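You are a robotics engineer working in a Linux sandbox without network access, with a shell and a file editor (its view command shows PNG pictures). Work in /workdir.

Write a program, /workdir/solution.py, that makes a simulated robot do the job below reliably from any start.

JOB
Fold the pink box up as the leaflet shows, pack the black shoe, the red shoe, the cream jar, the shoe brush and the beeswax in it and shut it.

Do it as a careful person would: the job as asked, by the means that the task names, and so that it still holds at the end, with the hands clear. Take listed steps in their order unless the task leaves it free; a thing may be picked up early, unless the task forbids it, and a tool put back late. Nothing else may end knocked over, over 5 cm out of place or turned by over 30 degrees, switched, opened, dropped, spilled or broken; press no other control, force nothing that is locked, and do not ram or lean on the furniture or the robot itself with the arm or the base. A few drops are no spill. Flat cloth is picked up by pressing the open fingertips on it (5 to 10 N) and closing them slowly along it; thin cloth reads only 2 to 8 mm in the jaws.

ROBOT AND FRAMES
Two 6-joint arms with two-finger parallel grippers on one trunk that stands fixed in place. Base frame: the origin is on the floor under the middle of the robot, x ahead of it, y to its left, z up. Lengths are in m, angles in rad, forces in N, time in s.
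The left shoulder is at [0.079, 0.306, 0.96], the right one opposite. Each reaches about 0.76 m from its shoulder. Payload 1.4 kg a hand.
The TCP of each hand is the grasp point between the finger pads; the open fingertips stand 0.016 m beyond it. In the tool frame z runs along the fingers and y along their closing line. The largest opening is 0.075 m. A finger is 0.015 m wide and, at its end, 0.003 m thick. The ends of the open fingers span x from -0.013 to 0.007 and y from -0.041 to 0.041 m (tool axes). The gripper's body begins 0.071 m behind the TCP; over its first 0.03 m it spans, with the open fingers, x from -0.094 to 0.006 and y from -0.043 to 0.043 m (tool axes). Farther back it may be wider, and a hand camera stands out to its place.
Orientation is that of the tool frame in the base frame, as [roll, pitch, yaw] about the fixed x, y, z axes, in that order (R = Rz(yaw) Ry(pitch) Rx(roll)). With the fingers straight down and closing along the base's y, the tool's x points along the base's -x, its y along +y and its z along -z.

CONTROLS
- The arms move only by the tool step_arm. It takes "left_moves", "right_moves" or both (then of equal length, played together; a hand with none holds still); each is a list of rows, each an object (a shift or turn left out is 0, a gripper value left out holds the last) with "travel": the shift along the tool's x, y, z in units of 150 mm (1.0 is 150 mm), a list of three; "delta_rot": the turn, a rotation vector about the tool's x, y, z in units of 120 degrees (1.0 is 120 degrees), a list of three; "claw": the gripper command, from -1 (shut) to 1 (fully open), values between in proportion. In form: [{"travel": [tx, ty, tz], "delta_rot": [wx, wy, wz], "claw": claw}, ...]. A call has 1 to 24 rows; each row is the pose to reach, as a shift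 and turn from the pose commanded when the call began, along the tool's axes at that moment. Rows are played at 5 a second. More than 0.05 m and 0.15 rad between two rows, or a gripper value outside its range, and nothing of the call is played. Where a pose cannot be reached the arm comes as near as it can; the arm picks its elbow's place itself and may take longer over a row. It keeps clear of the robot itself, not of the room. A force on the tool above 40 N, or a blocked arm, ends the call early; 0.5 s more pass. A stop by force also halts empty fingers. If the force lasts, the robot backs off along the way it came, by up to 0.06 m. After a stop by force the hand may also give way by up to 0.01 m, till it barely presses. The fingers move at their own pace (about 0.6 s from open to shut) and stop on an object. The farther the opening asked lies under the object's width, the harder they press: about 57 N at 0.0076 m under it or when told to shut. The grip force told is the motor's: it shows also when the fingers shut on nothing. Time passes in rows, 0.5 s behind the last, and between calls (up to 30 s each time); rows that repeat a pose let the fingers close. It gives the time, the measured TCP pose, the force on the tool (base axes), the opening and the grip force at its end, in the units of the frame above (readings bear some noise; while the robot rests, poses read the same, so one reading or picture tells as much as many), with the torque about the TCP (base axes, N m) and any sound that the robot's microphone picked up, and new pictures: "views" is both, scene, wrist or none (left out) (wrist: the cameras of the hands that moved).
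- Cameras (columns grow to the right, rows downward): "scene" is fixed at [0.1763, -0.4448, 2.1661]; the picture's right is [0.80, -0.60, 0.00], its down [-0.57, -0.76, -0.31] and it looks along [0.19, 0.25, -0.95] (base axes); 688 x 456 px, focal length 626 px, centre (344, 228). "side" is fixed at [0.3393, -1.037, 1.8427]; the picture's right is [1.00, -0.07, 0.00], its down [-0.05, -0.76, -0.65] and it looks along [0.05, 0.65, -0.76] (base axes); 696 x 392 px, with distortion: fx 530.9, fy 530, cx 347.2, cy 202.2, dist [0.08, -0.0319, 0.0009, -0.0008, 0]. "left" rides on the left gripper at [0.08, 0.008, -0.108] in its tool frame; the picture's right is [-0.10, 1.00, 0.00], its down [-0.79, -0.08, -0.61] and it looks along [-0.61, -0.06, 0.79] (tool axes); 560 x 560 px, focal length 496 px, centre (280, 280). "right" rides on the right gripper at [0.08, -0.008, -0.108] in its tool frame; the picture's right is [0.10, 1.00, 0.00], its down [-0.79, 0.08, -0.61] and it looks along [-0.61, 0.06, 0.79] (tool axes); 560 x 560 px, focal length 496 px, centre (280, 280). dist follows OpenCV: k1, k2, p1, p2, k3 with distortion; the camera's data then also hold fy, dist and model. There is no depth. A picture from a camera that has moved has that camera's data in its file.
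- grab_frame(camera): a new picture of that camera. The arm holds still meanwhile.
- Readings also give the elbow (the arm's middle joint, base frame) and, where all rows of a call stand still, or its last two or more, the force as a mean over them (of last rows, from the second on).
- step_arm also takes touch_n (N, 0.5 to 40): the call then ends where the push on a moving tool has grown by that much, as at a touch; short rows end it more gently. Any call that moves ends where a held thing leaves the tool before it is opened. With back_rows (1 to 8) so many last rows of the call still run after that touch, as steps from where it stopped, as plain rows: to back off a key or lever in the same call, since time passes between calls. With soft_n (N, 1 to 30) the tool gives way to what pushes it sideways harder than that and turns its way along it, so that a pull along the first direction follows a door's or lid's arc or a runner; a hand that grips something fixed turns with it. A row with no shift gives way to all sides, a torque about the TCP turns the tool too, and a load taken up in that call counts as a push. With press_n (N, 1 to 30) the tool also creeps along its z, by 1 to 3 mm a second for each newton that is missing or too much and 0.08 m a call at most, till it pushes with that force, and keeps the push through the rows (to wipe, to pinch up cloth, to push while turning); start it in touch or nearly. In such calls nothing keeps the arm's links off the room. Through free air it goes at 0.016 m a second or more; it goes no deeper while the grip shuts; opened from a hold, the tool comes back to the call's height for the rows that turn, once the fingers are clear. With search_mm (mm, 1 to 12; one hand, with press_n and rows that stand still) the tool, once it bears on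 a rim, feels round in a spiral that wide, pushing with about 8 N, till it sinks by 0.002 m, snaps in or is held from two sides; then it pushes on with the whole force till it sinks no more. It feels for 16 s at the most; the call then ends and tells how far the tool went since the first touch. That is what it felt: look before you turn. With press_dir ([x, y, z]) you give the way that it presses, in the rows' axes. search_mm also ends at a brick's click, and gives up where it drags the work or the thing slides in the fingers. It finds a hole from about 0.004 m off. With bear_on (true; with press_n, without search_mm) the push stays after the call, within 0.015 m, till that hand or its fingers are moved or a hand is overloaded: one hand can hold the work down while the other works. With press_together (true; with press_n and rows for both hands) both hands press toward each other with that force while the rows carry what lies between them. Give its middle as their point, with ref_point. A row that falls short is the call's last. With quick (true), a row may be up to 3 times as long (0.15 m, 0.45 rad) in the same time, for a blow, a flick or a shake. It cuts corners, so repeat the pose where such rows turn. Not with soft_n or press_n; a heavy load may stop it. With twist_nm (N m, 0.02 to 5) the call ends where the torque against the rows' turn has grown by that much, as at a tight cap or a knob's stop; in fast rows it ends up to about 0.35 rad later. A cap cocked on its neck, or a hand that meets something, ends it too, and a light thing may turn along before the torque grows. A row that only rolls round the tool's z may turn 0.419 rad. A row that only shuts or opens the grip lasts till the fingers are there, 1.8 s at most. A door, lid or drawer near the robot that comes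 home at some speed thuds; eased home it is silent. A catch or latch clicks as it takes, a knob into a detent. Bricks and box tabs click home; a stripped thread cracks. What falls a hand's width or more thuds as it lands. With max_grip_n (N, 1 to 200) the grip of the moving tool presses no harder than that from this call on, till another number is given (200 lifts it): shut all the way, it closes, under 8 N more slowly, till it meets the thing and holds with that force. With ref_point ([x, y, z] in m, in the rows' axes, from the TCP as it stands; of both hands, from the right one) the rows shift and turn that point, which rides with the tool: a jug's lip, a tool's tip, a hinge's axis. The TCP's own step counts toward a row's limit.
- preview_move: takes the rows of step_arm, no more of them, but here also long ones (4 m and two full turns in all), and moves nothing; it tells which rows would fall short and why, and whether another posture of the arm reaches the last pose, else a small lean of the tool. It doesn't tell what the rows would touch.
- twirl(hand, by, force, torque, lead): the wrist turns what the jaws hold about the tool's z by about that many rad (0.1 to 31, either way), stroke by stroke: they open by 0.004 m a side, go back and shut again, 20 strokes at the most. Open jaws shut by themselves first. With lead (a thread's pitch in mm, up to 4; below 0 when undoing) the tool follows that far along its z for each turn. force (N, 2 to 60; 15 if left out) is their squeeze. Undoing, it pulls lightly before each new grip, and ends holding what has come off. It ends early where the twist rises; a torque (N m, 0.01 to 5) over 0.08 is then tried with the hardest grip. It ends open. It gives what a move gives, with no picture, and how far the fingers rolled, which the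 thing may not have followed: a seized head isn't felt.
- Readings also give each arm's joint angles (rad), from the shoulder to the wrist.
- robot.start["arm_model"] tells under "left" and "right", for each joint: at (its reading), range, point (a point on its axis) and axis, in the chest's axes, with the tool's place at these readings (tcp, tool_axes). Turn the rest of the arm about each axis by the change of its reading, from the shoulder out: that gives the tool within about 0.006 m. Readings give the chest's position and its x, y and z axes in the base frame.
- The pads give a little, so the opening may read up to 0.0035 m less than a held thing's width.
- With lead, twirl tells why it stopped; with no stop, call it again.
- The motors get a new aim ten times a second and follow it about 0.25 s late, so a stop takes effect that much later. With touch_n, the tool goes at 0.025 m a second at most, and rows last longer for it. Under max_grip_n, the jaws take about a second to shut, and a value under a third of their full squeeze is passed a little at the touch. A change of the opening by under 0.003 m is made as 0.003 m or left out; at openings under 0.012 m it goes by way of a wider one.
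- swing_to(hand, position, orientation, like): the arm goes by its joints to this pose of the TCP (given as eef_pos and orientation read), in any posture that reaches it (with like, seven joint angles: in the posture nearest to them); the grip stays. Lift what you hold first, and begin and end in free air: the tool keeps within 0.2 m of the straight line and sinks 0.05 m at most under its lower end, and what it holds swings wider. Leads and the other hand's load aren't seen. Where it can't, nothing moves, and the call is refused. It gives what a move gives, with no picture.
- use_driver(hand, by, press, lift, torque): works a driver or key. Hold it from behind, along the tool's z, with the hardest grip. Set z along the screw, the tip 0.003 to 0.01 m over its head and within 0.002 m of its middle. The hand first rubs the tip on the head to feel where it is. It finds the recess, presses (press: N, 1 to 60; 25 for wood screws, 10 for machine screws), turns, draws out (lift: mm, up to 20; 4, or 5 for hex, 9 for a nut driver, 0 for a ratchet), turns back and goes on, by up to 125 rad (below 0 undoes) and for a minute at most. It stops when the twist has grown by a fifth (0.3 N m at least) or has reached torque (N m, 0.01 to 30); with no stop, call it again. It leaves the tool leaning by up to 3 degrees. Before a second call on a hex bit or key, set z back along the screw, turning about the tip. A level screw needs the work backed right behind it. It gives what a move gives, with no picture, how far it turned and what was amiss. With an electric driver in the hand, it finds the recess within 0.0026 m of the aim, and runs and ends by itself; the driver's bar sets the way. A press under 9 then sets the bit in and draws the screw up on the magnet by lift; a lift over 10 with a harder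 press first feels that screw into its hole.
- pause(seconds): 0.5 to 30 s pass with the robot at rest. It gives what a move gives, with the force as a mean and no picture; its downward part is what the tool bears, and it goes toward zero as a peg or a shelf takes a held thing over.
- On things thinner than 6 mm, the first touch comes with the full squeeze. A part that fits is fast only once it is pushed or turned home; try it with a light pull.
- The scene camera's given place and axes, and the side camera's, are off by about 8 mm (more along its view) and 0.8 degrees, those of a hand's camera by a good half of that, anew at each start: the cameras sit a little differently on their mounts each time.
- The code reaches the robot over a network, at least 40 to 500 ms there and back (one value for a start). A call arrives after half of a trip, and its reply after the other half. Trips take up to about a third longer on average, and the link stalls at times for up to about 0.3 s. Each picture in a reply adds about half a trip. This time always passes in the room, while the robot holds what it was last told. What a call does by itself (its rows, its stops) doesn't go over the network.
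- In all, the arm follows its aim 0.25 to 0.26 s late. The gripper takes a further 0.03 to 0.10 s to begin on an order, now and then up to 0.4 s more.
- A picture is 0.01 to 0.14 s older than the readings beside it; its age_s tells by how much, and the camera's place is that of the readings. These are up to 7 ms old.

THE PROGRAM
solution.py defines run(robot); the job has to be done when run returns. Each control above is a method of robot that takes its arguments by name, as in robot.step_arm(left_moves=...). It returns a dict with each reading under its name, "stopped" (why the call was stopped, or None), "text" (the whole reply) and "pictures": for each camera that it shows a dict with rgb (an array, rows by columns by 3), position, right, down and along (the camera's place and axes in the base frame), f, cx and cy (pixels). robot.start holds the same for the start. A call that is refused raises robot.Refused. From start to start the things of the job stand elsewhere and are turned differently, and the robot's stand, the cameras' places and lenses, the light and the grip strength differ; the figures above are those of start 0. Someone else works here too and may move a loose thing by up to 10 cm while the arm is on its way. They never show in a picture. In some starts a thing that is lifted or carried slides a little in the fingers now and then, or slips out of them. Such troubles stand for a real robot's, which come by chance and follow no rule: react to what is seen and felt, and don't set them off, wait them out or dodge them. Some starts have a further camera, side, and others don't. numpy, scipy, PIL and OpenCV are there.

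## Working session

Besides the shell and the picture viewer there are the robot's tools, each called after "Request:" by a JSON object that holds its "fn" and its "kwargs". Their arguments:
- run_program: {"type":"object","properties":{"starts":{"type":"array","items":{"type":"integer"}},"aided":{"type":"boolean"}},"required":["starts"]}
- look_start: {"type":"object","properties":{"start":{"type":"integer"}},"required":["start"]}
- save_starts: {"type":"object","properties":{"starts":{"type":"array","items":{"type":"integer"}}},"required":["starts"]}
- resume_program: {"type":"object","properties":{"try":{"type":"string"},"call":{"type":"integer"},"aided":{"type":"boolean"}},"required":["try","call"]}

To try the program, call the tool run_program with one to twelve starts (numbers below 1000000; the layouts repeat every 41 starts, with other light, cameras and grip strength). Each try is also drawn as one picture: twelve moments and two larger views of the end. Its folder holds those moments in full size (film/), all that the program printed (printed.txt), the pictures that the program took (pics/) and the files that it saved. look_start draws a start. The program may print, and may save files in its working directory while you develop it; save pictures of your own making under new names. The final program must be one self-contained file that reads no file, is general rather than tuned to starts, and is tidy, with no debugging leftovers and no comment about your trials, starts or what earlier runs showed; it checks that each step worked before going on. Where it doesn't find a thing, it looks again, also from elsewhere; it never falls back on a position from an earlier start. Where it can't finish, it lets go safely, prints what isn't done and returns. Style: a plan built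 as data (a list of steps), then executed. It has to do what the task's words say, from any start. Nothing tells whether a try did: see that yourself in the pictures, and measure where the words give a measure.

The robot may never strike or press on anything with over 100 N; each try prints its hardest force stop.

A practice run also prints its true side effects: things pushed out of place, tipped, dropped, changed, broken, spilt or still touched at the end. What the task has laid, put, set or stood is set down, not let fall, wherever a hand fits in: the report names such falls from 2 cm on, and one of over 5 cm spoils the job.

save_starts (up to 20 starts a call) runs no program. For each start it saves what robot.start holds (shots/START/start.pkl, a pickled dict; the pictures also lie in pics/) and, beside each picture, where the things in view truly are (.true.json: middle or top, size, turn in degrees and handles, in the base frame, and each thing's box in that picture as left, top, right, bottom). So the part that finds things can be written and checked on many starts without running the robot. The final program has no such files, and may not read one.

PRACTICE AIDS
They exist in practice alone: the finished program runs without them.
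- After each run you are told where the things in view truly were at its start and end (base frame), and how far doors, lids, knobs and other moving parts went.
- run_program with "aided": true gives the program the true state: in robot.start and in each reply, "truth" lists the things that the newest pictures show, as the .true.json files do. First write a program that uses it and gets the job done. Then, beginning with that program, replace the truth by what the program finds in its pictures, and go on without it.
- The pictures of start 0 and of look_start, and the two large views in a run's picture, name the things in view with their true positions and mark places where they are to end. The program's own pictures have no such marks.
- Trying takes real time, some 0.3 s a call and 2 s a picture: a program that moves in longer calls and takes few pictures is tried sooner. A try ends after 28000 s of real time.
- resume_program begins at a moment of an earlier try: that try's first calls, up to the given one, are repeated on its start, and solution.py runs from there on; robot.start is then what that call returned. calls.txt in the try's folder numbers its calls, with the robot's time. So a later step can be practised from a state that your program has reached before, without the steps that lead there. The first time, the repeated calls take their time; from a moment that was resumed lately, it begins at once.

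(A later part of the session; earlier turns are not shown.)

```bash
cd /workdir && python3 - <<'E'
from ck import *
import glob
call=int(sorted(glob.glob('runs/107_start160/ck_*.pkl'))[0][-8:-4])
cell=load(107,160,call)
name='red shoe'; print(place_of(cell.things[name]), cell.near_edge, THINGS)
picks,places=grasps(name,False)
poses=picks.poses.moved(cell.things[name])
obst=cell.obstacles(name)
for hand,arm in cell.arms.items():
    expected, command, room = arm.plan(poses)
    frames = links(hand, np.stack([expected + cell.world.offsets(hand), expected, command], -2))
    filled = balls(frames, poses.gap[..., None]); filled[..., 0, :, :] = apply(cell.world.stand(hand), filled[..., 0, :, :])
    beam=(distance_to(ROUND_BEAM, filled[..., ::2, :, :]) - np.maximum(RADII, 8))
    b=beam.min((-1,-2)).min(1); r=room.min(1)
    o=hand_clearance(poses.tool, poses.gap, nearby(obst, poses, 220)).min(1)+4
    s=np.minimum(np.minimum(b,r),o)
    for i in np.argsort(-s)[:5]:
        w=picks.ways[i]; print(hand,w.kind,'cost %.0f gap %.0f'%(w.cost,w.gap),'reach',room[i],'beam',beam[i].min((-1,-2)),beam[i].min((0,1)).argmin(),'obst %.0f'%o[i], poses.tool[i,-1,:3,2])
E
```

```text
[186. 175.  96.] 173.0 {'black shoe': (112, 45, 30), 'red shoe': (112, 45, 30), 'cream jar': (44, 44, 30), 'shoe brush': (85, 26, 26), 'beeswax': (50, 30, 22)}
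left (0, 0, 22) cost 22 gap 62 reach [61.3 76.4 73.2] beam [-3.5 -3.5 -3.5] 4 obst 59 [-0.3 -0.2 -0.9]
left (0, 15, 22) cost 23 gap 62 reach [39.6 56.  68. ] beam [-3.8 -3.8 -3.8] 4 obst 59 [-0.5 -0.  -0.9]
left (0, 30, 22) cost 21 gap 62 reach [26.6 40.8 50.9] beam [-5.2 -5.4  1.6] 4 obst 68 [-0.4  0.3 -0.8]
left (0, 0, 22) cost 18 gap 62 reach [71.8 68.6 64.9] beam [-4.7 -5.5 -5.6] 7 obst 75 [-0.2 -0.1 -1. ]
left (0, 15, 22) cost 19 gap 62 reach [49.1 66.2 78.9] beam [-5.1 -5.7  1.2] 4 obst 71 [-0.3  0.1 -0.9]
right (0, -45, -23) cost 26 gap 62 reach [45.4 53.1 56.1] beam [-5.1 -5.7 -5.9] 1 obst 59 [-0.6  0.4 -0.6]
right (0, 30, 0) cost 13 gap 62 reach [-5.4 -5.6 -5.8] beam [-8. -8. -8.] 4 obst 81 [-0.3  0.4 -0.9]
right (0, -45, 22) cost 22 gap 57 reach [105.2 105.4 105.5] beam [-8. -8. -8.] 0 obst 61 [-0.2  0.7 -0.6]
right (0, 0, -23) cost 18 gap 62 reach [14.5 23.6 28. ] beam [-8. -8. -8.] 0 obst 44 [-0.2  0.1 -1. ]
right (0, 0, 0) cost 14 gap 62 reach [-4.   1.3  5.4] beam [-8. -8. -8.] 0 obst 44 [-0.2  0.1 -1. ]
```

```bash
cd /workdir && for s in 128 132 135 130; do echo $s; grep -m1 -B2 -A9 " 95 tip" runs/107_start$s/log.txt | grep -v "see\|!!" | sed -E 's/ g[0-9.]+\/[0-9]+//' | cut -c1-150; done
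```

```text
128
  514 anch tip [90.3 -1.2] P [-4.8 -0.  -2. ] SL84 SR87 BL90 BR90
  515 45 tip [64.2 58.3] P [-4.7 -0.1  0.2] SL84 SR87 BL90 BR90 FW36 WT11 IW9
  519 95 tip [-3.3 76.5] P [-2.3  0.4  0.8] SR87 FL90 FR90 BL90 BR90 FW91 WT7 IW6
  520 ('tip', 30) tip [-14.3  73.6] P [-5.9  0.3 -3.1] SR87 FL104 FR112 BL90 BR90 FW92 WT16 IW12
  521 ('tip', 45) tip [-20.8  69.7] P [-5.4  0.4 -5. ] SR87 FL104 FR113 BL90 BR90 FW92 WT28 IW12
  522 ('tip', 60) tip [-18.1  62.7] P [-4.6  0.4 -6.5] SR87 FL104 FR113 BL90 BR90 FW92 WT32 IW12
  523 ('tip', 75) tip [-6.2 54.4] P [-4.2 -0.1 -7.4] SR87 FL102 FR112 BL90 BR90 FW92 WT26 IW5
  524 ('tip', 90) tip [ 1.4 42.1] P [-3.9 -0.2 -6.8] SR87 FL99 FR106 BL90 BR90 FW91 WT20 IW4
  525 ('down', 36) tip [ 3.8 33.5] P [-3.8 -0.6 -8.4] SR87 FL95 FR100 BL90 BR90 FW91 WT20 IW4
  526 ('down', 31) tip [ 6.8 23.4] P [-3.9 -0.5 -8.9] SR87 FL95 FR101 BL90 BR90 FW91 WT22 IW5
  527 ('down', 25) tip [ 8.5 18. ] P [-3.9 -0.5 -9.2] SR87 FL98 FR103 BL90 BR90 FW91 WT24 IW5
  528 ('down', 19) tip [10.9 13. ] P [-4.  -0.4 -8.5] SR86 FL99 FR107 BL90 BR90 FW91 WT24 IW4
132
  451 anch tip [90.4 -1.1] P [-4.7  0.2 -2. ] SR82 FR89 BL83 BR89
  452 45 tip [64.5 56.6] P [-4.5 -0.1  0.5] SR82 FR89 BL83 BR89 FW36 WT10 IW9
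  456 95 tip [-2.  77.7] P [-2.2 -0.1  0.4] SR82 FL89 FR89 BR89 FW89 WT7 IW6
  457 ('tip', 30) tip [-19.   73.4] P [-4.9 -0.3 -2.9] SR81 FL125 FR136 BR89 FW95 WT14 IW12
  458 ('tip', 45) tip [-25.7  71. ] P [-4.1 -0.1 -5.3] SR75 FL140 FR148 BR89 FW101 WT14 IW12
  459 ('tip', 60) tip [-23.1  62.9] P [-3.5  0.1 -6.2] SR72 FL146 FR149 BR89 FW103 WT16 IW11
  460 ('tip', 75) tip [-11.8  52.9] P [-3.4  0.5 -6.5] SR71 FL144 FR144 BR89 FW103 WT8 IW4
  461 ('tip', 90) tip [-5.5 39.9] P [-2.6  0.5 -5.4] SR70 FL138 FR137 BR89 FW101 WT8 IW4
  462 ('down', 36) tip [-3.5 35.7] P [-2.7  0.6 -8.7] SR70 FL131 FR131 BR89 FW100 WT8 IW5
  463 ('down', 31) tip [-0.3 18.9] P [-2.7  0.8 -6.2] SR70 FL143 FR142 BR89 FW102 WT9 IW6
  464 ('down', 25) tip [ 2.3 11.6] P [-2.6  0.8 -5.7] SR69 FL145 FR144 BR89 FW104 WT10 IW5
  469 pinched tip [2.8 2.1] P [  0.1   0.6 -20.7] SR66 FL144 FR142 BR89 FW104 WT7
135
  395 anch tip [90.2 -1.4] P [-4.7  0.1 -2.2] SL87 FL89 BL89 BR89
  396 45 tip [63.2 58.6] P [-4.7  0.1 -0.2] SL87 FL89 BL89 BR89 FW37 WT11 IW10
  400 95 tip [-3.6 78.9] P [-2.2  0.2  0. ] SL87 FL90 FR91 BL89 FW91 WT6 IW5
  401 ('tip', 30) tip [-17.4  74.8] P [-5.5  0.4 -3.5] SL86 FL116 FR95 BL89 FW92 WT18 IW12
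  402 ('tip', 45) tip [-23.8  70.2] P [-4.9  0.5 -5. ] SL86 FL116 FR98 BL89 FW92 WT29 IW13
  403 ('tip', 60) tip [-23.   66.3] P [-3.6  0.3 -7.3] SL86 FL115 FR100 BL89 FW92 WT33 IW13
  404 ('tip', 75) tip [-23.8  58.7] P [-1.6  0.2 -8.1] SL86 FL112 FR104 BL89 FW92 WT45 IW13
  405 ('tip', 90) tip [-24.9  52.4] P [-0.4  0.2 -9.1] SL86 FL104 FR108 BL89 FW91 WT57 IW13
  406 ('down', 36) tip [-24.4  41.1] P [-0.2 -0.2 -9.7] SL88 FL99 FR115 BL89 FW91 WT80 IW12
  407 ('down', 31) tip [-24.3  39.4] P [ -0.5   0.  -12.9] SL88 FL99 FR115 BL89 FW91 WT83 IW12
  408 ('down', 25) tip [-23.7  37.9] P [ -0.7   0.2 -14.3] SL89 FL99 FR116 BL89 FW91 WT85 IW13
  409 ('down', 19) tip [-23.6  37.1] P [ -0.6   0.4 -15.1] SL89 FL99 FR115 BL89 FW91 WT86 IW13
130
  346 anch tip [90.  -1.2] P [-4.8  0.1 -2.3] SL86 FL89 BL89 BR86
  347 45 tip [65.7 57.2] P [-5.  -0.1  0.4] SL86 FL89 BL89 BR86 FW34 WT11 IW9
  351 95 tip [-3.2 77.4] P [-2.4  0.2  0.4] SL86 FL90 FR90 BL89 FW90 WT7 IW6
  352 ('tip', 30) tip [-17.1  73.3] P [-5.7  0.1 -2.9] SL85 FL106 FR108 BL89 FW92 WT20 IW12
  353 ('tip', 45) tip [-24.   67.8] P [-4.7  0.1 -4.3] SL85 FL106 FR108 BL89 FW92 WT34 IW12
  354 ('tip', 60) tip [-28.1  62.6] P [-2.7 -0.  -5.9] SL85 FL106 FR109 BL89 FW92 WT44 IW12
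  355 ('tip', 75) tip [-31.   54.3] P [-0.7  0.1 -6.7] SL85 FL97 FR99 BL89 FW91 WT60 IW12
  356 ('tip', 90) tip [-30.   41.9] P [ 1.2 -0.1 -5.6] SL87 FL97 FR94 BL89 FW89 WT82 IW12
  357 ('down', 36) tip [-27.2  33.3] P [ 0.6 -0.2 -7.3] SL90 FL90 FR90 BL89 FW87 WT98 IW13
  358 ('down', 31) tip [-26.3  28.7] P [ 0.6 -0.5 -9.2] SL90 FL90 FR90 BL89 FW87 WT98 IW21
  359 ('down', 25) tip [-24.4  24.7] P [ 0.5 -0.6 -9.8] SL90 FL90 FR90 BL89 FW88 WT98 IW31
  360 ('down', 19) tip [-28.7  12.8] P [ 2.  -0.1 -6.7] SL90 FL90 FR90 BL89 FW88 WT98 IW41
```

```bash
cd /workdir && awk '/STAGE 3/{f=1} f' runs/107_start128/log.txt | grep -v "CHECKPOINT\|!!" | awk '/Setback/{n++} n>=1' | grep -v "'down'\|pushed\|pinched" | sed -E 's/ g[0-9.]+\/[0-9]+//; s/missing.*//; s/ +/ /g' | cut -c1-170 | head -40; sed -n '/def search_angles/,/^    def [a-z_]*(/p;/def loose_creases/,/^    def [a-z_]*(/p' src/d_see.py
```

```text
Setback: the inner wall's tabs did not click into their slots
 see 575 scene 0.06
 see 575 scene 0.45
 see 575 scene 0.41
 see 575 scene 0.45
== DO front wall score 15 at [389. 44.8 14.5] Roll r{sense1, along0, pitch0} Hold l{}
 see 579 left 0.00
 see 581 right 0.00
 see 582 scene 0.07
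 check ['left', 'right'] False [0. 0.]
Setback: the box is not where it was
 see 595 scene 0.07
 see 595 scene 0.46
 see 595 scene 0.42
 see 595 scene 0.42
== station [330. 45. 7.5] 0.77
== leg [389. 44.8 14.5] [330. 45. 7.5] 4 of 4 left
 see 598 left 0.06
 see 599 scene 0.09
 check ['left'] False [0. 0.]
Setback: the box is not where it was
 see 605 scene 0.07
 see 605 scene 0.49
 see 605 scene 0.41
 see 605 scene 0.41
== station [370. 15. 15.] 0.81
== leg [389. 44.8 14.5] [370. 15. 15.] 3 of 3 left
 see 608 left 0.00
 see 609 scene 0.05
 check ['left'] False [0. 0.]
Setback: the box is not where it was
 see 615 scene 0.07
 see 615 scene 0.42
 see 615 scene 0.43
 see 615 scene 0.45
== station [320. 0. 0.] 0.72
== leg [389. 44.8 14.5] [320. 0. 0.] 6 of 6 left
 see 619 left 0.12
 see 620 scene 0.08
 check ['left'] False [0. 0.]
    def loose_creases(self, spread=8.0):
        return [i for i in self.ANGLE.values() if self.covariance[i, i] > spread ** 2]

    def search_angles(self, view):
    def search_angles(self, view):
        """Give the creases that are much in doubt the angles with which the box covers the picture's pink best."""
        loose, to_camera, state = self.loose_creases(), inverse(self.camera(view)), self.state.copy()

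        def suits(angles):
            state[loose] = angles
            covered = np.zeros(view.pink.shape, np.uint8)
            for name, pose in self.panels(state).items():
                cv2.fillConvexPoly(covered, view.hull(apply(to_camera @ pose, SLABS[name])), 1)
            return view.card_votes[covered > 0].sum() - 4 * (np.square(angles - self.state[loose]) / self.covariance[loose, loose]).sum()

        if loose:
            self._reset(loose, max(grid(*[np.arange(0, 96, 3 * len(loose))] * len(loose)), key=suits), 5)

    def search_box(self, view, shift_by, turn_by, start=None, grain=8.0):
```

```bash
cd /workdir && cat src/d_see.py | sed -n 1,295p
```

```text
# ---------------------------------------------------------------- seeing

# One finger's outline as its hand camera sees it (tool axes, y counted from the pad).
FINGER = np.array([(-34.28, 0, -24), (-6.22, 0, 15.04), (6.55, 0, 15.04), (6.55, 2.73, 15.04),
                   (6.55, 7.46, -11.94), (6.55, 15.39, -31)])
FINGER_SAMPLES = ((0.05, 0.93, 14), (0.2, 0.8, 4), (0.35, 0.65, 3), (0.12, 0.85, 8), (0.12, 0.9, 10))


class View:
    """One picture, with what the robot read when it was taken."""

    def __init__(self, camera, picture, arm=None):
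        self.camera, self.focal = camera, picture["f"]
        self.centre = np.array([picture["cx"], picture["cy"]], float)
        axes = Rotation.from_matrix(np.c_[picture["right"], picture["down"], picture["along"]]).as_matrix()
        self.mount = pose_of(axes, np.array(picture["position"]) * 1000)
        if arm:
            self.mount = inverse(arm.read_pose()) @ self.mount
            self.joints, self.gap = arm.bent_joints(), arm.gap()
        self.rgb = cv2.GaussianBlur(picture["rgb"].astype(np.float32), (0, 0), 0.8)
        red, green, blue = np.moveaxis(self.rgb, 2, 0)
        self.bright = self.rgb.max(2)
        self.redness, self.blueness = (red - green) / (red + green + 10), (blue - green) / (blue + green + 10)
        lit = np.percentile(self.bright[:len(red) * 2 // 3], 70)
        self.clear = cv2.erode((self.bright > 0.45 * lit).astype(np.uint8), np.ones((5, 5))) > 0
        card = self.clear & (self.redness > 0.1) & (self.redness < 0.24) & (self.blueness > -0.05)
        self.card_redness = np.median(self.redness[card]) if card.sum() > 300 else 0.16
        self.pink = np.clip((self.redness - self.card_redness) / 0.16 + 1, -0.2, 1.2)
        self.clear &= (self.redness < self.card_redness + 0.14) & ((self.pink < 0.4) | (self.blueness > -0.08))

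    def pixels(self, points):
        """Where points, given in the camera's frame, fall in the picture."""
        return points[..., :2] / np.maximum(points[..., 2:], 5) * self.focal + self.centre

    def hull(self, points):
        return cv2.convexHull(np.round(np.clip(self.pixels(points), -9000, 9000)).astype(np.int32))

    def card_votes(self):
        return cv2.GaussianBlur(np.where(self.clear, np.clip(2 * self.pink - 1, -1, 1), 0).astype(np.float32), (0, 0), 1.5)

    def tints(self):
        """Each pixel's redness, yellowness and brightness against the table's."""
        plain = self.clear & (abs(self.redness) < 0.06) & (abs(self.blueness + 0.03) < 0.06)
        plain &= self.bright >= np.percentile(self.bright[plain], 40) if plain.any() else True
        rgb = self.rgb / (np.median(self.rgb[plain], 0) if plain.sum() > 500 else np.median(self.bright))
        red, green, blue = np.moveaxis(rgb, 2, 0)
        return np.dstack([(red - green) / (red + green + 0.05), (green - blue) / (green + blue + 0.05), rgb.max(2)])

    def unhidden(self):
        """For each pixel, 0 where the camera's own hand hides the table, and else 1."""
        hidden = np.zeros(self.bright.shape, np.uint8)
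        if self.camera in HANDS:
            finger = np.r_[FINGER, [(-94, 0, -40), (-94, 24, -40), (6.6, 24, -40), (6.6, 24, -70)]] + (0, self.gap / 2, 0)
            for part in (finger, finger * (1, -1, 1), grid((-120, 8), (-70, 70), (-56, -70))):
                cv2.fillConvexPoly(hidden, self.hull(apply(inverse(self.mount), part)), 1)
        return 1 - ((cv2.dilate(hidden, np.ones((61, 61))) > 0) & (self.tints[..., 2] < 0.55)).astype(np.float32)

    @functools.lru_cache(8)
    def votes(self, colour):
        """For each pixel that shows the table, 1 where it has a colour and -1 where it has not."""
        low, high = np.array(colour, np.float32).T
        return np.clip(np.minimum(self.tints - low, high - self.tints) / np.float32([0.02, 0.03, 0.1]), -1, 1).min(2) * self.unhidden


def sample(image, pixels, outside=0.0, order=1):
    return map_coordinates(image, [pixels[..., 1], pixels[..., 0]], order=order, cval=outside, output=np.float32)


def find_edges(image, usable, pixels, normals, reach, least):
    """Along each normal, the offset of the image's steepest fall, and whether there is one."""
    offsets = np.arange(-reach - 2, reach + 2.1, 0.5)
    spots = pixels[:, None] + normals[:, None] * offsets[:, None]
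    values, good = sample(image, spots), sample(usable.astype(np.uint8), spots, order=0)
    fall = (values[:, :-6] - values[:, 6:]) * good[:, :-6] * good[:, 6:] * good[:, 3:-3]
    offsets = offsets[3:-3]
    best = np.clip((fall * (1 - 0.3 * abs(offsets) / reach)).argmax(1), 1, len(offsets) - 2)
    before, peak, after = (fall[np.arange(len(best)), best + i] for i in (-1, 0, 1))
    found = (peak > least) & (before > 0) & (after > 0) & (peak >= 0.95 * np.maximum(before, after))
    return offsets[best] + np.clip(0.25 * (before - after) / np.minimum(before - 2 * peak + after, -1e-6), -0.5, 0.5), found


class World:
    """A Kalman filter over the box's place and creases, the arms' joint offsets and the cameras' mounts."""

    BOX = np.arange(3)
    ANGLE = {name: 3 + i for i, name in enumerate(HINGES)}
    OFFSETS = {"left": np.arange(17, 23), "right": np.arange(23, 29)}
    MOUNT = {"left": np.arange(29, 35), "right": np.arange(35, 41), "scene": np.arange(41, 47)}
    STAND = {"left": np.arange(47, 52), "right": np.arange(52, 57)}
    JITTER = np.arange(57, 63)
    JITTER_SPREAD = [0.7, 0.7, 0.7, 0.12, 0.12, 0.12]

    def __init__(self):
        joints, mount = [1.0, 1.0, 1.0, 3.0, 3.0, 3.0], [4.5, 4.5, 5.0, 0.35, 0.35, 0.35]
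        spread = ([50, 50, 20] + [0.05] * len(HINGES) + joints * 2 + mount * 2 + [8, 8, 14, 0.8, 0.8, 0.8]
                  + [8, 5, 4, 0.5, 0.7] * 2 + self.JITTER_SPREAD)
        self.state, self.covariance = np.zeros(len(spread)), np.diag(np.square(spread))
        self.state[0] = 400.0

    def offsets(self, hand):
        return np.radians(self.state[self.OFFSETS[hand]])

    def stand(self, hand, state=None):
        """The small pose by which an arm as a whole stands off its nominal place."""
        return FOOT[hand] @ nudge(np.r_[(self.state if state is None else state)[self.STAND[hand]], 0]) @ inverse(FOOT[hand])

    def box(self, state=None):
        return box_at(*(self.state if state is None else state)[self.BOX])

    def angle(self, name):
        return self.state[self.ANGLE[name]]

    def angles(self, state=None):
        return {name: (self.state if state is None else state)[i] for name, i in self.ANGLE.items()}

    def panels(self, state=None):
        return unfold(self.box(state), self.angles(state))

    def camera(self, view, state=None):
        state = self.state if state is None else state
        pose = view.mount @ nudge(state[self.MOUNT[view.camera]]) @ nudge(state[self.JITTER])
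        if view.camera in HANDS:
            joints = view.joints + np.radians(state[self.OFFSETS[view.camera]])
            pose = self.stand(view.camera, state) @ forward(view.camera, joints) @ pose
        return pose

    def doubt_box(self, shift_by, turn_by):
        self.covariance[self.BOX, self.BOX] += np.square([shift_by, shift_by, turn_by])

    def set_angle(self, name, angle, spread):
        self._reset(self.ANGLE[name], angle, spread)

    def set_box(self, box, shift_by, turn_by):
        self.state[self.BOX] = place_of(box)
        self.doubt_box(shift_by, turn_by)

    def _reset(self, index, value, spread):
        self.state[index] = value
        self.covariance[index, :] = self.covariance[:, index] = 0
        self.covariance[index, index] = np.square(spread)

    def _fit(self, state, active, measure, reaches):
        """Iterate edge search and a robust Gauss-Newton step; gives the state, its covariance and the last misses."""
        prior, state = np.linalg.inv(self.covariance), state.copy()
        for reach in reaches:
            offset, expected = measure(state, reach)
            misses, slopes = offset(state), np.zeros((0, len(state)))
            if len(misses) < 12:
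                return self.state, self.covariance, misses, expected
            slopes = np.zeros((len(misses), len(state)))
            for i in active:
                moved = state.copy()
                moved[i] += 0.01
                slopes[:, i] = (offset(moved) - misses) / 0.01
            scale, step = max(0.7, reach / 5), np.zeros(len(state))
            for _ in range(6):
                weights = 1 / (1 + ((misses + slopes @ step) / scale) ** 2) / (2 * scale) ** 2
                information = prior + slopes.T @ (slopes * weights[:, None])
                step = -np.linalg.solve(information, slopes.T @ (weights * misses) + prior @ (state - self.state))
            state += step
            misses = misses + slopes @ step
        return state, np.linalg.inv(information), misses, expected

    def _accept(self, state, covariance):
        self.state, self.covariance = state, covariance
        self._reset(self.JITTER, 0.0, self.JITTER_SPREAD)

    def see_fingers(self, view):
        """Calibrate a hand camera's mount from the outline of its own fingers."""
        points = np.concatenate([FINGER[i] + np.linspace(*shares)[:, None] * (FINGER[i + 1] - FINGER[i])
                                 for i, shares in enumerate(FINGER_SAMPLES)]) + (0, view.gap / 2, 0)
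        along = np.concatenate([np.tile(unit(FINGER[i + 1] - FINGER[i]), (shares[2], 1))
                                for i, shares in enumerate(FINGER_SAMPLES)])
        points, along = np.r_[points, points * (1, -1, 1)], np.r_[along, -along * (1, -1, 1)]
        index = self.MOUNT[view.camera]

        def pixels(state, at):
            return view.pixels(apply(inverse(view.mount @ nudge(state[index])), at))

        def measure(state, reach):
            start = pixels(state, points)
            normals = unit(pixels(state, points + along) - start) @ [[0, -1], [1, 0]]
            offsets, found = find_edges(-view.bright, view.bright >= 0, start, normals, reach, 25)
            edges = start + normals * offsets[:, None]
            return (lambda trial: ((pixels(trial, points) - edges) * normals).sum(1)[found]), len(points)

        state, covariance, misses, expected = self._fit(self.state, index, measure, (35, 25, 12, 8, 5, 3, 3))
        good = (abs(misses) < 0.8).sum() > 0.7 * expected
        if good:
            self._accept(state, covariance)
        return good

    def _outline(self, view, state, free):
        """The rim points that stand against the background: per panel, and all their pixels and outward normals."""
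        to_camera = inverse(self.camera(view, state))
        poses = {name: to_camera @ pose for name, pose in self.panels(state).items()}
        covered = np.zeros(view.pink.shape, np.uint8)
        for name, pose in poses.items():
            cv2.fillConvexPoly(covered, view.hull(apply(pose, SLABS[name])), 1)
        rims, spots, normals = {}, [], []
        for name, pose in poses.items():
            points, along = RIMS[name]
            eye = inverse(pose)[:3, 3]
            across = unit(np.cross(along, points - eye))
            across *= np.sign((across * np.cross(along, (0, 0, 1))).sum(1))[:, None]
            points = points + np.sign(across[:, 2:]) * (0, 0, CARD / 2)
            seen = apply(pose, points)
            spot = view.pixels(seen)
            normal = unit(view.pixels(apply(pose, points + along)) - spot) @ [[0, -1], [1, 0]]
            normal *= np.sign(((view.pixels(apply(pose, points + across)) - spot) * normal).sum(1))[:, None]
            keep = seen[:, 2] > 30
            for distance in (2, (2 + free) / 2, free):
                keep &= sample(covered, spot + normal * distance, 1, 0) == 0
            rims[name] = points[keep]
            spots.append(spot[keep])
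            normals.append(normal[keep])
        return rims, np.concatenate(spots), np.concatenate(normals)

    def see_box(self, view, start=None, wider=()):
        """Fit the box's outline; gives the share of the outline in view that matches, and takes a good fit over."""
        reaches = wider + ((14, 8, 5, 3, 3) if view.camera in HANDS else (5, 4, 3, 2, 2))

        def measure(state, reach):
            rims, spots, normals = self._outline(view, state, reach + 3)
            offsets, found = find_edges(view.pink, view.clear, spots, normals, reach, 0.3)
            edges = spots + normals * offsets[:, None]

            def offset(trial):
                to_camera, poses = inverse(self.camera(view, trial)), self.panels(trial)
                seen = np.concatenate([apply(to_camera @ poses[name], points) for name, points in rims.items()])
                return ((view.pixels(seen) - edges) * normals).sum(1)[found]

            clear = view.clear.astype(np.uint8)
            return offset, (sample(clear, spots + 4 * normals, 0, 0) * sample(clear, spots - 4 * normals, 0, 0)).sum()

        active = np.r_[self.BOX, self.loose_creases(0.1), self.OFFSETS.get(view.camera, []), self.STAND.get(view.camera, []),
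                       self.MOUNT[view.camera], self.JITTER].astype(int)
        state, covariance, misses, expected = self._fit(self.state if start is None else start, active, measure, reaches)
        share = (abs(misses) < 1.3).sum() / max(expected, 30)
        if share > 0.6:
            self._accept(state, covariance)
        return share

    def card_share(self, view, name):
        """The share of a panel's place in the picture that shows lit card."""
        covered = np.zeros(view.pink.shape, np.uint8)
        cv2.fillConvexPoly(covered, view.hull(apply(inverse(self.camera(view)) @ self.panels()[name], SLABS[name])), 1)
        return (view.card_votes[cv2.erode(covered, np.ones((7, 7))) > 0] > 0).mean()

    def loose_creases(self, spread=8.0):
        return [i for i in self.ANGLE.values() if self.covariance[i, i] > spread ** 2]

    def search_angles(self, view):
        """Give the creases that are much in doubt the angles with which the box covers the picture's pink best."""
        loose, to_camera, state = self.loose_creases(), inverse(self.camera(view)), self.state.copy()

        def suits(angles):
            state[loose] = angles
            covered = np.zeros(view.pink.shape, np.uint8)
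            for name, pose in self.panels(state).items():
                cv2.fillConvexPoly(covered, view.hull(apply(to_camera @ pose, SLABS[name])), 1)
            return view.card_votes[covered > 0].sum() - 4 * (np.square(angles - self.state[loose]) / self.covariance[loose, loose]).sum()

        if loose:
            self._reset(loose, max(grid(*[np.arange(0, 96, 3 * len(loose))] * len(loose)), key=suits), 5)

    def search_box(self, view, shift_by, turn_by, start=None, grain=8.0):
        """The state with the box at the place, within the given ranges, where its outline suits the picture best."""
        state = (self.state if start is None else start).copy()
        poses, box = self.panels(state), self.box(state)
        camera = self.camera(view, state)
        wide = View.__new__(View)
        wide.focal, wide.centre, wide.pink = 300.0, np.array([450.0, 450.0]), np.zeros((900, 900))
        wide.camera, wide.mount, wide.joints = view.camera, view.mount, getattr(view, "joints", None)
        rims, spots, normals = self._outline(wide, state, 8)
        points = np.concatenate([apply(poses[name], rim) for name, rim in rims.items()])
        outward = np.c_[normals, np.zeros(len(normals))] @ camera[:3, :3].T
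        points, outward = points[::3], outward[::3]
        probes = apply(inverse(box), np.concatenate([points + outward * grain * k for k in (-0.7, -2, 0.7, 2)]))
        signs = np.repeat([1, 1, -1, -1], len(points))
        steps = np.arange(-(shift_by // grain), shift_by // grain + 1) * grain
        shifts = np.array([(x, y, 0) for x in steps for y in steps])
        to_camera, best = inverse(camera), (-np.inf, None)
        for turn in np.arange(-(turn_by // (grain / 2)), turn_by // (grain / 2) + 1) * grain / 2:
            seen = apply(to_camera @ box @ rz(turn), probes) + (shifts @ to_camera[:3, :3].T)[:, None]
            scores = sample(view.card_votes, view.pixels(seen), order=0) @ signs
            if scores.max() > best[0]:
                best = scores.max(), (*shifts[scores.argmax(), :2], turn)
        state[self.BOX] += best[1]
        return state
```

```bash
cd /workdir && cat vdev.py | head -60; python3 - <<'E'
from vdev import *
import pickle
v=pickle.load(open('runs/107_start128/view_0575.pkl','rb'))
print({k[9:]:round(t['now']) for k,t in v['truth'].items() if 'now' in t}, v['truth']['pink box'])
im=cv2.imdecode(v['png'],1)[...,::-1]
cv2.imwrite('v/a.png',im)
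E
```

```text
import pickle,glob,json,sys,os
os.environ['OMP_NUM_THREADS']='1'
exec('\n'.join(l for f in sorted(glob.glob('/workdir/src/*.py')) for l in open(f).read().split('\n') if not l.endswith('#D')))
np.set_printoptions(precision=1,suppress=True,linewidth=200)
def start_view(n):
    s=pickle.load(open(f'shots/{n}/start.pkl','rb')); v=View('scene',s['pictures']['scene']); v.raw=s['pictures']['scene']['rgb']
    T={t['name']:t for t in json.load(open(f'shots/{n}/pics/000_scene.true.json'))['things']}
    return s,v,T
def saved_view(f):
    d=pickle.load(open(f,'rb')); rgb=d['rgb'] if 'rgb' in d else cv2.imdecode(d['png'],1)
    v=View(d['camera'],dict(f=d['focal'],cx=d['centre'][0],cy=d['centre'][1],right=(1,0,0),down=(0,1,0),along=(0,0,1),position=(0,0,0),rgb=rgb))
    v.mount,v.joints,v.gap,v.raw=d['mount'],d['joints'],d['gap'],rgb
    W=World(); W.state,W.covariance=d['state'].copy(),d['cov'].copy()
    return v,W,d
def V(run,start,call): return saved_view(f'runs/{run:03d}_start{start}/view_{call:04d}.pkl')
def mont(I,cols,name='v/a.png',size=None):
    I=[np.clip(i,0,255).astype(np.uint8) for i in I]; I=[i if i.ndim==3 else np.dstack([i]*3) for i in I]
    size=size or I[0].shape[1::-1]; I=[cv2.resize(i,size,interpolation=cv2.INTER_AREA) if i.shape[1::-1]!=size else i for i in I]; I+=[I[0]*0]*(-len(I)%cols)
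    cv2.imwrite(name,np.vstack([np.hstack(I[k:k+cols]) for k in range(0,len(I),cols)])[...,::-1])
def overlay(v,W,k=1):
    im=cv2.resize(v.raw,None,fx=k,fy=k,interpolation=cv2.INTER_CUBIC); tc=inverse(W.camera(v))
    for n,p in W.panels().items():
        pts=apply(tc@p,[(x,y,1.5) for x,y in PANELS[n][3]])
        if (pts[:,2]>20).all(): cv2.polylines(im,[np.round(((v.pixels(pts)+.5)*k-.5)*16).astype(np.int32)],True,(0,255,0),1,cv2.LINE_AA,4)
    return im
def crop(v,W,centre,half,k=3,im=None):
    c=v.pixels(apply(inverse(W.camera(v)),np.array(centre,float)))
    return cv2.resize(cv2.getRectSubPix(v.raw if im is None else im,(2*half,2*half),tuple(map(float,c))),None,fx=k,fy=k,interpolation=cv2.INTER_CUBIC)
def cal_view(n,Ws=[None]):
    if Ws[0] is None: Ws[0]=pickle.load(open('v/worlds.pkl','rb'))
    s,v,T=start_view(n); W=World(); W.state,W.covariance=Ws[0][n][0].copy(),Ws[0][n][1].copy(); return s,v,T,W
def true_pose(t,name):
    x,y,z=np.array(t['centre'])*1000; return shift(x,y,z-THINGS[name][2]/2)@rz(t['yaw']+(90 if 'shoe' in name[-4:] else 0))
{'left lid wing': 0, 'left back ear': 89, 'lid': 0, 'lid flap': 0, 'back wall': 0, 'left front ear': 90, 'left side': 76, 'inner wall': 2, 'wall top': 14, 'front wall': 54, 'right front ear': 90, 'right lid wing': 0, 'right back ear': 89, 'right side': 79} {'name': 'pink box', 'centre': [0.372, 0.122, 0.741], 'size': [0.243, 0.138, 0.003], 'yaw': 15.0, 'tilt': 0, 'foot_top_z': [0.74, 0.743]}
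```

View /workdir/v/a.png

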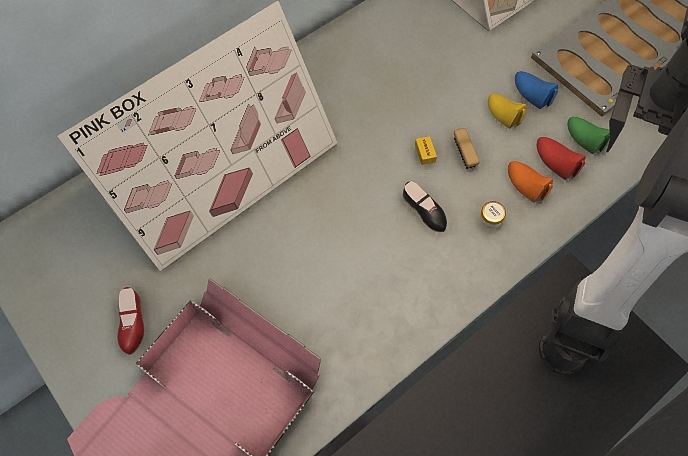

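```bash
cd /workdir && cat > t_fit.py <<'E'
from vdev import *
import sys
_sb=World.see_box
def sb(s,v,*a):
    r=_sb(s,v,*a); print('%.2f'%r,end=' '); return r
World.see_box=sb
def go(run,start,call,prep):
    v,W,d=V(run,start,call); prep(W)
    try: find_box(W,v); ok='ok'
    except Stuck: ok='FAIL'
    T={k[9:]:round(t['now']) for k,t in d['truth'].items() if 'now' in t}
    print(ok,W.state[:3],np.array(d['truth']['pink box']['centre'][:2])*1000,{k:(round(W.angle(k)),T[k]) for k in ('left side','right side','front wall','wall top','inner wall')})
def none(W): pass
def doubt(W,a=7):
    for k in ('left side','right side','wall top'): W.set_angle(k,W.angle(k) if 'side' in k else 10,a)
    W.set_angle('inner wall',1,1)
def doubt2(W):
    doubt(W)
    for k in ('left side','right side'): W.set_angle(k,84,7)
    W.set_angle('wall top',10,25)
for c in ((107,128,575),(107,132,None),(107,135,None)):
    if c[2] is None:
        L=open(f'runs/107_start{c[1]}/log.txt').read().split('STAGE 3')[1].split('Setback')[1]
        c=(*c[:2],int(re.search(r'see (\d+) scene',L)[1]))
    print(c)
    for p in (none,doubt,doubt2): go(*c,p)
E
python3 t_fit.py
```

```text
(107, 128, 575)
0.06 0.45 0.41 0.45 FAIL [389.   44.8  14.5] [372. 122.] {'left side': (88, 76), 'right side': (91, 79), 'front wall': (20, 54), 'wall top': (0, 14), 'inner wall': (0, 2)}
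0.06 0.66 ok [375.6 105.   15.7] [372. 122.] {'left side': (87, 76), 'right side': (83, 79), 'front wall': (74, 54), 'wall top': (6, 14), 'inner wall': (1, 2)}
0.06 0.65 ok [375.5 105.7  15.6] [372. 122.] {'left side': (85, 76), 'right side': (83, 79), 'front wall': (72, 54), 'wall top': (9, 14), 'inner wall': (1, 2)}
(107, 132, 506)
0.65 0.64 ok [384.9  13.6 162.2] [385.  17.] {'left side': (88, 85), 'right side': (83, 66), 'front wall': (66, 61), 'wall top': (0, 4), 'inner wall': (0, 1)}
0.87 ok [385.4  12.9 161.9] [385.  17.] {'left side': (75, 85), 'right side': (70, 66), 'front wall': (60, 61), 'wall top': (9, 4), 'inner wall': (1, 1)}
0.72 0.74 ok [385.7  13.5 162.1] [385.  17.] {'left side': (74, 85), 'right side': (80, 66), 'front wall': (64, 61), 'wall top': (2, 4), 'inner wall': (1, 1)}
(107, 135, 459)
0.59 0.88 ok [396.5  45.8  22. ] [389.  48.] {'left side': (90, 90), 'right side': (77, 73), 'front wall': (80, 52), 'wall top': (0, 58), 'inner wall': (0, 2)}
0.64 0.92 ok [396.5  45.8  22. ] [389.  48.] {'left side': (90, 90), 'right side': (77, 73), 'front wall': (73, 52), 'wall top': (11, 58), 'inner wall': (1, 2)}
0.60 0.94 ok [396.2  45.6  22. ] [389.  48.] {'left side': (84, 90), 'right side': (77, 73), 'front wall': (51, 52), 'wall top': (49, 58), 'inner wall': (1, 2)}
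```

```bash
cd /workdir
python3 - <<'E'
from ed import *
between('g_fold.py','    def outline(self):\n        return [self.around(75, 8, 32, 60)','def bend_side_ways','''    def astride(self, back=0.0):
        return self.around(80, 8, 39, back)

    def outline(self):
        return [self.astride(60), self.astride(-6), self.around(110), self.around(self.PEAK, press=3)]


''')
between('g_fold.py','def bend_side(cell','def mix(','''def bend_side(cell, name, clamp):
    """Bend a side far over, so that it springs back to upright. Jaws that have only its rim take it again, deeper."""
    back = np.clip(20 * sin(cell.world.angle(name)) - clamp.RADIUS, -9, 0)
    with in_place(cell, clamp) as arm:
        arm.move(clamp.astride(60), clamp.astride(30))
        arm.settle(1.5)
        arm.move(clamp.astride(back))
        show("astride", clamp)
        cell.world.set_angle(name, 0, 30)
        arm.move(*[clamp.around(80, 8, outer, back) for outer in (30, 22, 14)])
        for _ in range(3):
            arm.move(*[clamp.around(80, half, half, back) for half in (8, 4, 0, 0, 0)])
            show("clamped", clamp)
            expect(arm.squeeze() or arm.gap() > 1, f"the {name} is not between the jaws")
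            arm.move(*[clamp.around(angle, press=3) for angle in np.linspace(85, clamp.PEAK, 11)], turn=7)
            expect(arm.squeeze() or arm.gap() > 1, f"the {name} slipped from the jaws")
            if arm.gap() < 4 and clamp.place()[1] < 17.5:
                cell.call("pause", seconds=7)
                cell.creased.add(name)
            show("over", clamp)
            arm.move(*[clamp.around(angle) for angle in range(135, 84, -10)], *[clamp.around(85, 12, 12)] * 3)
            if name in cell.creased:
                break
            back = -2
        for crease in family(name):
            cell.world.set_angle(crease, 85 if crease == name else -13, 4)
        arm.move(clamp.around(85, 12, 12, 60))
        show("rel", clamp)


''')
sub('g_fold.py','''        cell.call("pause", seconds=5)
        show("over", grip)''','''        cell.call("pause", seconds=5)
        cell.creased.add(name)
        show("over", grip)''')
sub('c_arm.py','self.clicks, self.station, self.setbacks = 0, self.world.box(), []','self.creased, self.clicks, self.station, self.setbacks = set(), 0, self.world.box(), []')
sub('k_run.py','''class Pack:
''','''class Crease(Fold):
    """A fold that keeps only if it has once been led far past its place."""

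    def done(self, cell):
        return self.name in cell.creased and super().done(cell)


class Pack:
''')
sub('k_run.py','[Fold(lift.name, bend_side_ways','[Crease(lift.name, bend_side_ways')
sub('k_run.py','[Fold(f"{end} {which} ear"','[Crease(f"{end} {which} ear"')
sub('k_run.py','[Fold(f"{end} wing"','[Crease(f"{end} wing"')
sub('k_run.py','[Fold("lid flap"','[Crease("lid flap"')
sub('j_shut.py','-3, 3), 1.5, 18)','-3, 3), -4, 18)')
between('i_move.py','    points = np.r_[surface(angles, sides + FRONT), cell.contents()]','def carry(','''    if angles["inner wall"] > 80:
        count, pinch = best_pinch(cell, boxes, Ways(front_pinches(-95, -50, 0, 50, 95), np.r_[surface(angles, sides + FRONT), cell.contents()]))
        if count >= min(len(boxes), 3):
            return count, pinch
    walls = [crease_frame(angles, name) @ ry(4) @ shift(y=y, z=30 if cell.packed else 23) @ rz(90) for name in sides for y in (-35, 0, 35)]
    return best_pinch(cell, boxes, Ways(pinches(walls, CARD), np.r_[surface(angles, sides), cell.contents()]))


''')
E
grep -n "creased\|def " dryrun.py | head -40
```

```text
13:def _res(s):
16:def fake(s, name, **a):
26:def print(*a):
28:def truth_world(cell, n):
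37:def survey(cell, surroundings=False):
42:def calibrate(cell, hand):
49:def _s(cell, *a):
55:def expect(c, t):
58:def withdraw(cell):
```

```bash
cd /workdir && cat dryrun.py
```

```text
# python3 dryrun.py N [N...]: the whole plan against an ideal robot, with the surroundings seen in saved start N
import json, pickle, sys, time, os, traceback
src = ''.join(open('/workdir/src/' + f).read() for f in sorted(os.listdir('/workdir/src')) if f.endswith('.py')) + open('/workdir/dev.py').read()
open('/tmp/dry_src.py', 'w').write(src); exec(compile(src, '/tmp/dry_src.py', 'exec'))
verbose = os.environ.get('V')
class R:
    class Refused(Exception): pass
_rp = Arm.read_pose
Arm.read_pose = lambda s: forward(s.hand, s.plan(s.goal)[0]) if hasattr(s, 'trim') else _rp(s)
Arm.gap = lambda s: max(s.goal.gap, 2) if hasattr(s, 'trim') else 75
Arm.push = lambda s: s.goal.force
Arm.resume0 = Arm.resume
def _res(s):
    if not hasattr(s, 'trim'): s.resume0()
Arm.resume = _res
def fake(s, name, **a):
    DEV.calls += 1; s.clicks += 2 * (a.get('max_grip_n') == 15)
    for k in ('left_moves', 'right_moves'):
        last = np.eye(4)
        for m in a.get(k, []):
            p = nudge(np.r_[np.array(m['travel'])*150, np.array(m['delta_rot'])*120]); d = inverse(last) @ p; last = p
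            if not (np.linalg.norm(d[:3,3]) < 50 and np.linalg.norm(turn_of(d)) < 8.59): LOG.append('ROW TOO LONG %s %s %s' % (d[:3,3], turn_of(d), [f.name for f in traceback.extract_stack()[-6:-1]]))
    return dict(stopped=None, text='')
Cell.call = fake
LOG = []
def print(*a):
    if not str(a[0]).startswith((' ', 'CHECK')): LOG.append(' '.join(map(str, a)))
def truth_world(cell, n):
    T = {t['name']: t for t in json.load(open(f'/workdir/shots/{n}/pics/000_scene.true.json'))['things']}
    cell.near_edge, cell.left_edge, leaf, _ = pickle.load(open('/workdir/v/layouts.pkl', 'rb'))[int(n) if int(n) != 37 else 1]
    b = T['pink box inside']; cell.world.state[:3] = b['top'][0] * 1000, b['top'][1] * 1000, b['yaw']
    lasts = [(cell.near_edge + x, cell.left_edge + y) for x in (135, 280) for y in (-902, -990, -1075)]
    cell.fixtures = np.concatenate([apply(box_at(*leaf), LEAFLET)] + [apply(box_at(*l, 0), grid(range(-40, 41, 10), range(-24, 25, 8), (2, 28, 55))) for l in (lasts[:3] + lasts[4:])])
    for k in THINGS:
        t = T[k]; cell.things[k] = box_at(*(np.array(t['centre'][:2]) * 1000), t['yaw'] + (0 if t['size'][0] >= t['size'][1] else 90))
    cell.look = lambda c: None
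def survey(cell, surroundings=False):
    if not len(cell.fixtures):
        truth_world(cell, R.n)
        LOG.append('near %.0f left %.0f box %s %s' % (cell.near_edge, cell.left_edge, cell.world.state[:3], {n[:3]: np.round(place_of(p)).astype(int).tolist() for n, p in cell.things.items()}))
    park(cell); take_stock(cell)
def calibrate(cell, hand):
    for p in calibration_views(cell, hand, 14)[:7]: travel(cell.arms[hand], p)
    cell.arms[hand].calibrated = True
check_box = show = checkpoint = lambda *a: None
Sweep.feel_lid0 = Sweep.feel_lid
Sweep.feel_lid = lambda s, lean=45: (s.feel_lid0()[0] - 0.19 * length(s.arm.push()), s.feel_lid0()[1])
_shut = shut_lid
def _s(cell, *a):
    _shut(cell, *a); cell.world.set_angle('lid', 90, 1); cell.world.set_angle('back wall', 90, 1)
PLAN[-1][2][0].act = _s
find_box = lambda *a: None
World.card_share = lambda *a: 1
look_for = lambda cell, view, name, expected: expected
def expect(c, t):
    if not c and any(k in t for k in ('no place', 'no way', 'cannot')): raise Stuck(t)
_withdraw = withdraw
def withdraw(cell):
    e = sys.exc_info()[2]
    if e: LOG.append('      at ' + ' '.join('%s:%d' % (f.name, f.lineno) for f in traceback.extract_tb(e)[2:]))
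    for a in cell.arms.values(): a.load = None
    _withdraw(cell)
for n in sys.argv[1:] if __name__ == '__main__' else ():
    R.n = n; R.start = pickle.load(open(f'/workdir/shots/{n}/start.pkl', 'rb')); LOG.clear(); DEV.calls = DEV.stage = 0
    t = time.time()
    try: run(R())
    except Exception: LOG.append(traceback.format_exc())
    open(f'/workdir/v/dry_{n}.txt', 'w').write('\n'.join(LOG) + '\n')
    if verbose: _print('\n'.join(LOG))
    sc = [int(l.split('score ')[1].split()[0]) for l in LOG if l.startswith('== DO')]
    _print(n, LOG[-1][:60].strip(), '| calls', DEV.calls, 'cpu %.0f' % (time.time()-t), 'legs', sum('== leg' in l for l in LOG), 'aside', sum('== aside' in l for l in LOG), 'setbacks', sum('Setback' in l for l in LOG), 'long', sum('TOO LONG' in l for l in LOG), 'scores', *sc, flush=True)
```

```bash
cd /workdir && python3 - <<'E'
from ed import *
# front roll
sub('g_fold.py','    def tipping(self, angle, overlap):','    def tipping(self, angle, overlap, more=0.0):')
sub('g_fold.py','(0, 255, 210)) / radius\n','(0, 255, 210)) / radius + more\n')
sub('g_fold.py','''    def astride(self, gap, z, press=0.0):''','''    def tipped(self):
        """The angle to which the finger has tipped the inner wall."""
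        x, z = self.place() - (self.BACK, self.TOP)
        return bearing(z, -x)

    def astride(self, gap, z, press=0.0):''')
between('g_fold.py','def raise_front(roll, rest):','def latch_front','''def raise_front(roll, rest, bent):
    """Stand the front wall up from the angle at which it rests, and tip the inner wall over from how far it is bent."""
    arm, overlap = roll.arm, 9 + 0.16 * bent
    arm.move(roll.beside(6), step=10)
    arm.move(*[roll.rising(angle, overlap, rest, rest + 22) for angle in (*range(12, 61, 4), *range(65, 96, 5))], step=8)
    show(95, roll)
    for last in range(30, 91, 15):
        arm.move(*[roll.tipping(angle, 9) for angle in (last - 10, last - 5, last)], step=5)
        show(("tip", last, "%.0f" % roll.tipped()), roll)
        for more in (1.5, 3, 4.5):      # where the ears hold the wall back, the push must stay square to it
            if roll.tipped() < last - 10:
                arm.move(*[roll.tipping(roll.tipped() + lead, 9, more) for lead in (4, 8, 12)], step=5)
                show(("more", more, "%.0f" % roll.tipped()), roll)
        arm.cell.world.set_angle("wall top", max(0.635 * (roll.tipped() - 22), bent), 7)
        expect(last <= bent + 20 or length(roll.push()) > 3, "the inner wall slipped off the finger")
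        expect(roll.tipped() > last - 18, "the inner wall is caught on an ear")


''')
sub('g_fold.py','''            break
    for gap in (26, 20, 14):''','''            break
    expect(roll.place()[1] < 26, "the inner wall does not go down into the box")
    for gap in (26, 20, 14):''')
sub('g_fold.py','''            for crease, angle in (("front wall", 90), ("wall top", 80), ("inner wall", 100)):
                cell.world.set_angle(crease, angle, 0.05)
''','''            for crease, angle in (("front wall", 90), ("wall top", 80), ("inner wall", 100)):
                cell.world.set_angle(crease, angle, 0.05)
''')
between('g_fold.py','def roll_front(','class LidStroke','''def roll_front(cell, name, roll, hold):
    world = cell.world
    rest, bent = world.angle(name), max(world.angle("wall top"), 0)
    with in_place(cell, roll, hold):
        world.set_angle(name, 20, 30)
        if rest < 14:
            loosen_front(roll)
        for end in ENDS:
            world.set_angle(f"{end} side", 88, 5)
        raise_front(roll, max(rest, 18), bent)
        latch_front(cell, roll)


''')
# seat the inner wall
sub('f_plan.py','''    def miss(self):
        """How far the fingertip''','''    def prelude(self):
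        """Poses to go through before a hold is taken."""
        return []

    def miss(self):
        """How far the fingertip''')
between('f_plan.py','class Pinch(Way):','def nearby(','''class Pinch(Way):
    """The jaws hold an upright wall from above."""

    THICKNESS = CARD

    def __init__(self, wall, roll, lean):
        self.frame, self.wall, self.lean, self.cost = np.eye(4), wall, lean, abs(lean) / 10
        self.turn = rz(roll) @ DOWN @ ry(lean) @ shift(z=-TIP)

    def at(self, height, share=0.0):
        return Pose(self.frame @ self.wall @ self.turn @ shift(z=-height), (self.THICKNESS + 18) * (1 - share))

    def outline(self):
        return [self.at(55), self.at(28), self.at(0), self.at(0, 1)]


class FrontPinch(Pinch):
    """A pinch on the doubled front wall. It squeezes the inner wall up a little, so that is first pressed down."""

    THICKNESS, TOP = 9.6, 45.0

    def prelude(self):
        rise = self.TOP - self.wall[2, 3] + FINGER_END * abs(sin(self.lean))
        on_top = shift(*1.5 * self.frame[:3, 1]) @ self.at(rise / cos(self.lean)).tool
        over = Pose(shift(z=8) @ on_top, 0.0)
        return [over, over, Pose(on_top), *[Pose(on_top, 0.0, (0, 0, -11))] * 3, over, Pose(over.tool, self.at(0).gap)]


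def pinches(kind, walls):
    return [kind(wall, roll, lean) for wall in walls for roll in (0, 180) for lean in (-30, -15, 0, 15, 30)]


def front_pinches(*places, height=31):
    return pinches(FrontPinch, [shift(x, -67.4, height) for x in places])


''')
sub('i_move.py','pinches(walls, CARD)','pinches(Pinch, walls)')
sub('g_fold.py','''    hold.arm.move(hold.at(8), hold.at(3),''','''    hold.arm.move(*hold.prelude(), hold.at(8), hold.at(3),''')
E
sed -n '/^def take_hold/,/^def let_go/p' src/g_fold.py
```

```text
def take_hold(hold):
    hold.arm.move(hold.at(45), hold.at(28))
    hold.arm.settle(1.5)
    hold.arm.move(*hold.prelude(), hold.at(8), hold.at(3), hold.at(0), *[hold.at(0, 1)] * 3, step=10)
    show("hold", hold)
    expect(length(hold.miss()) < 12 and hold.arm.gap() > 1, "the hand did not get hold of the box")


def let_go(hold):
```

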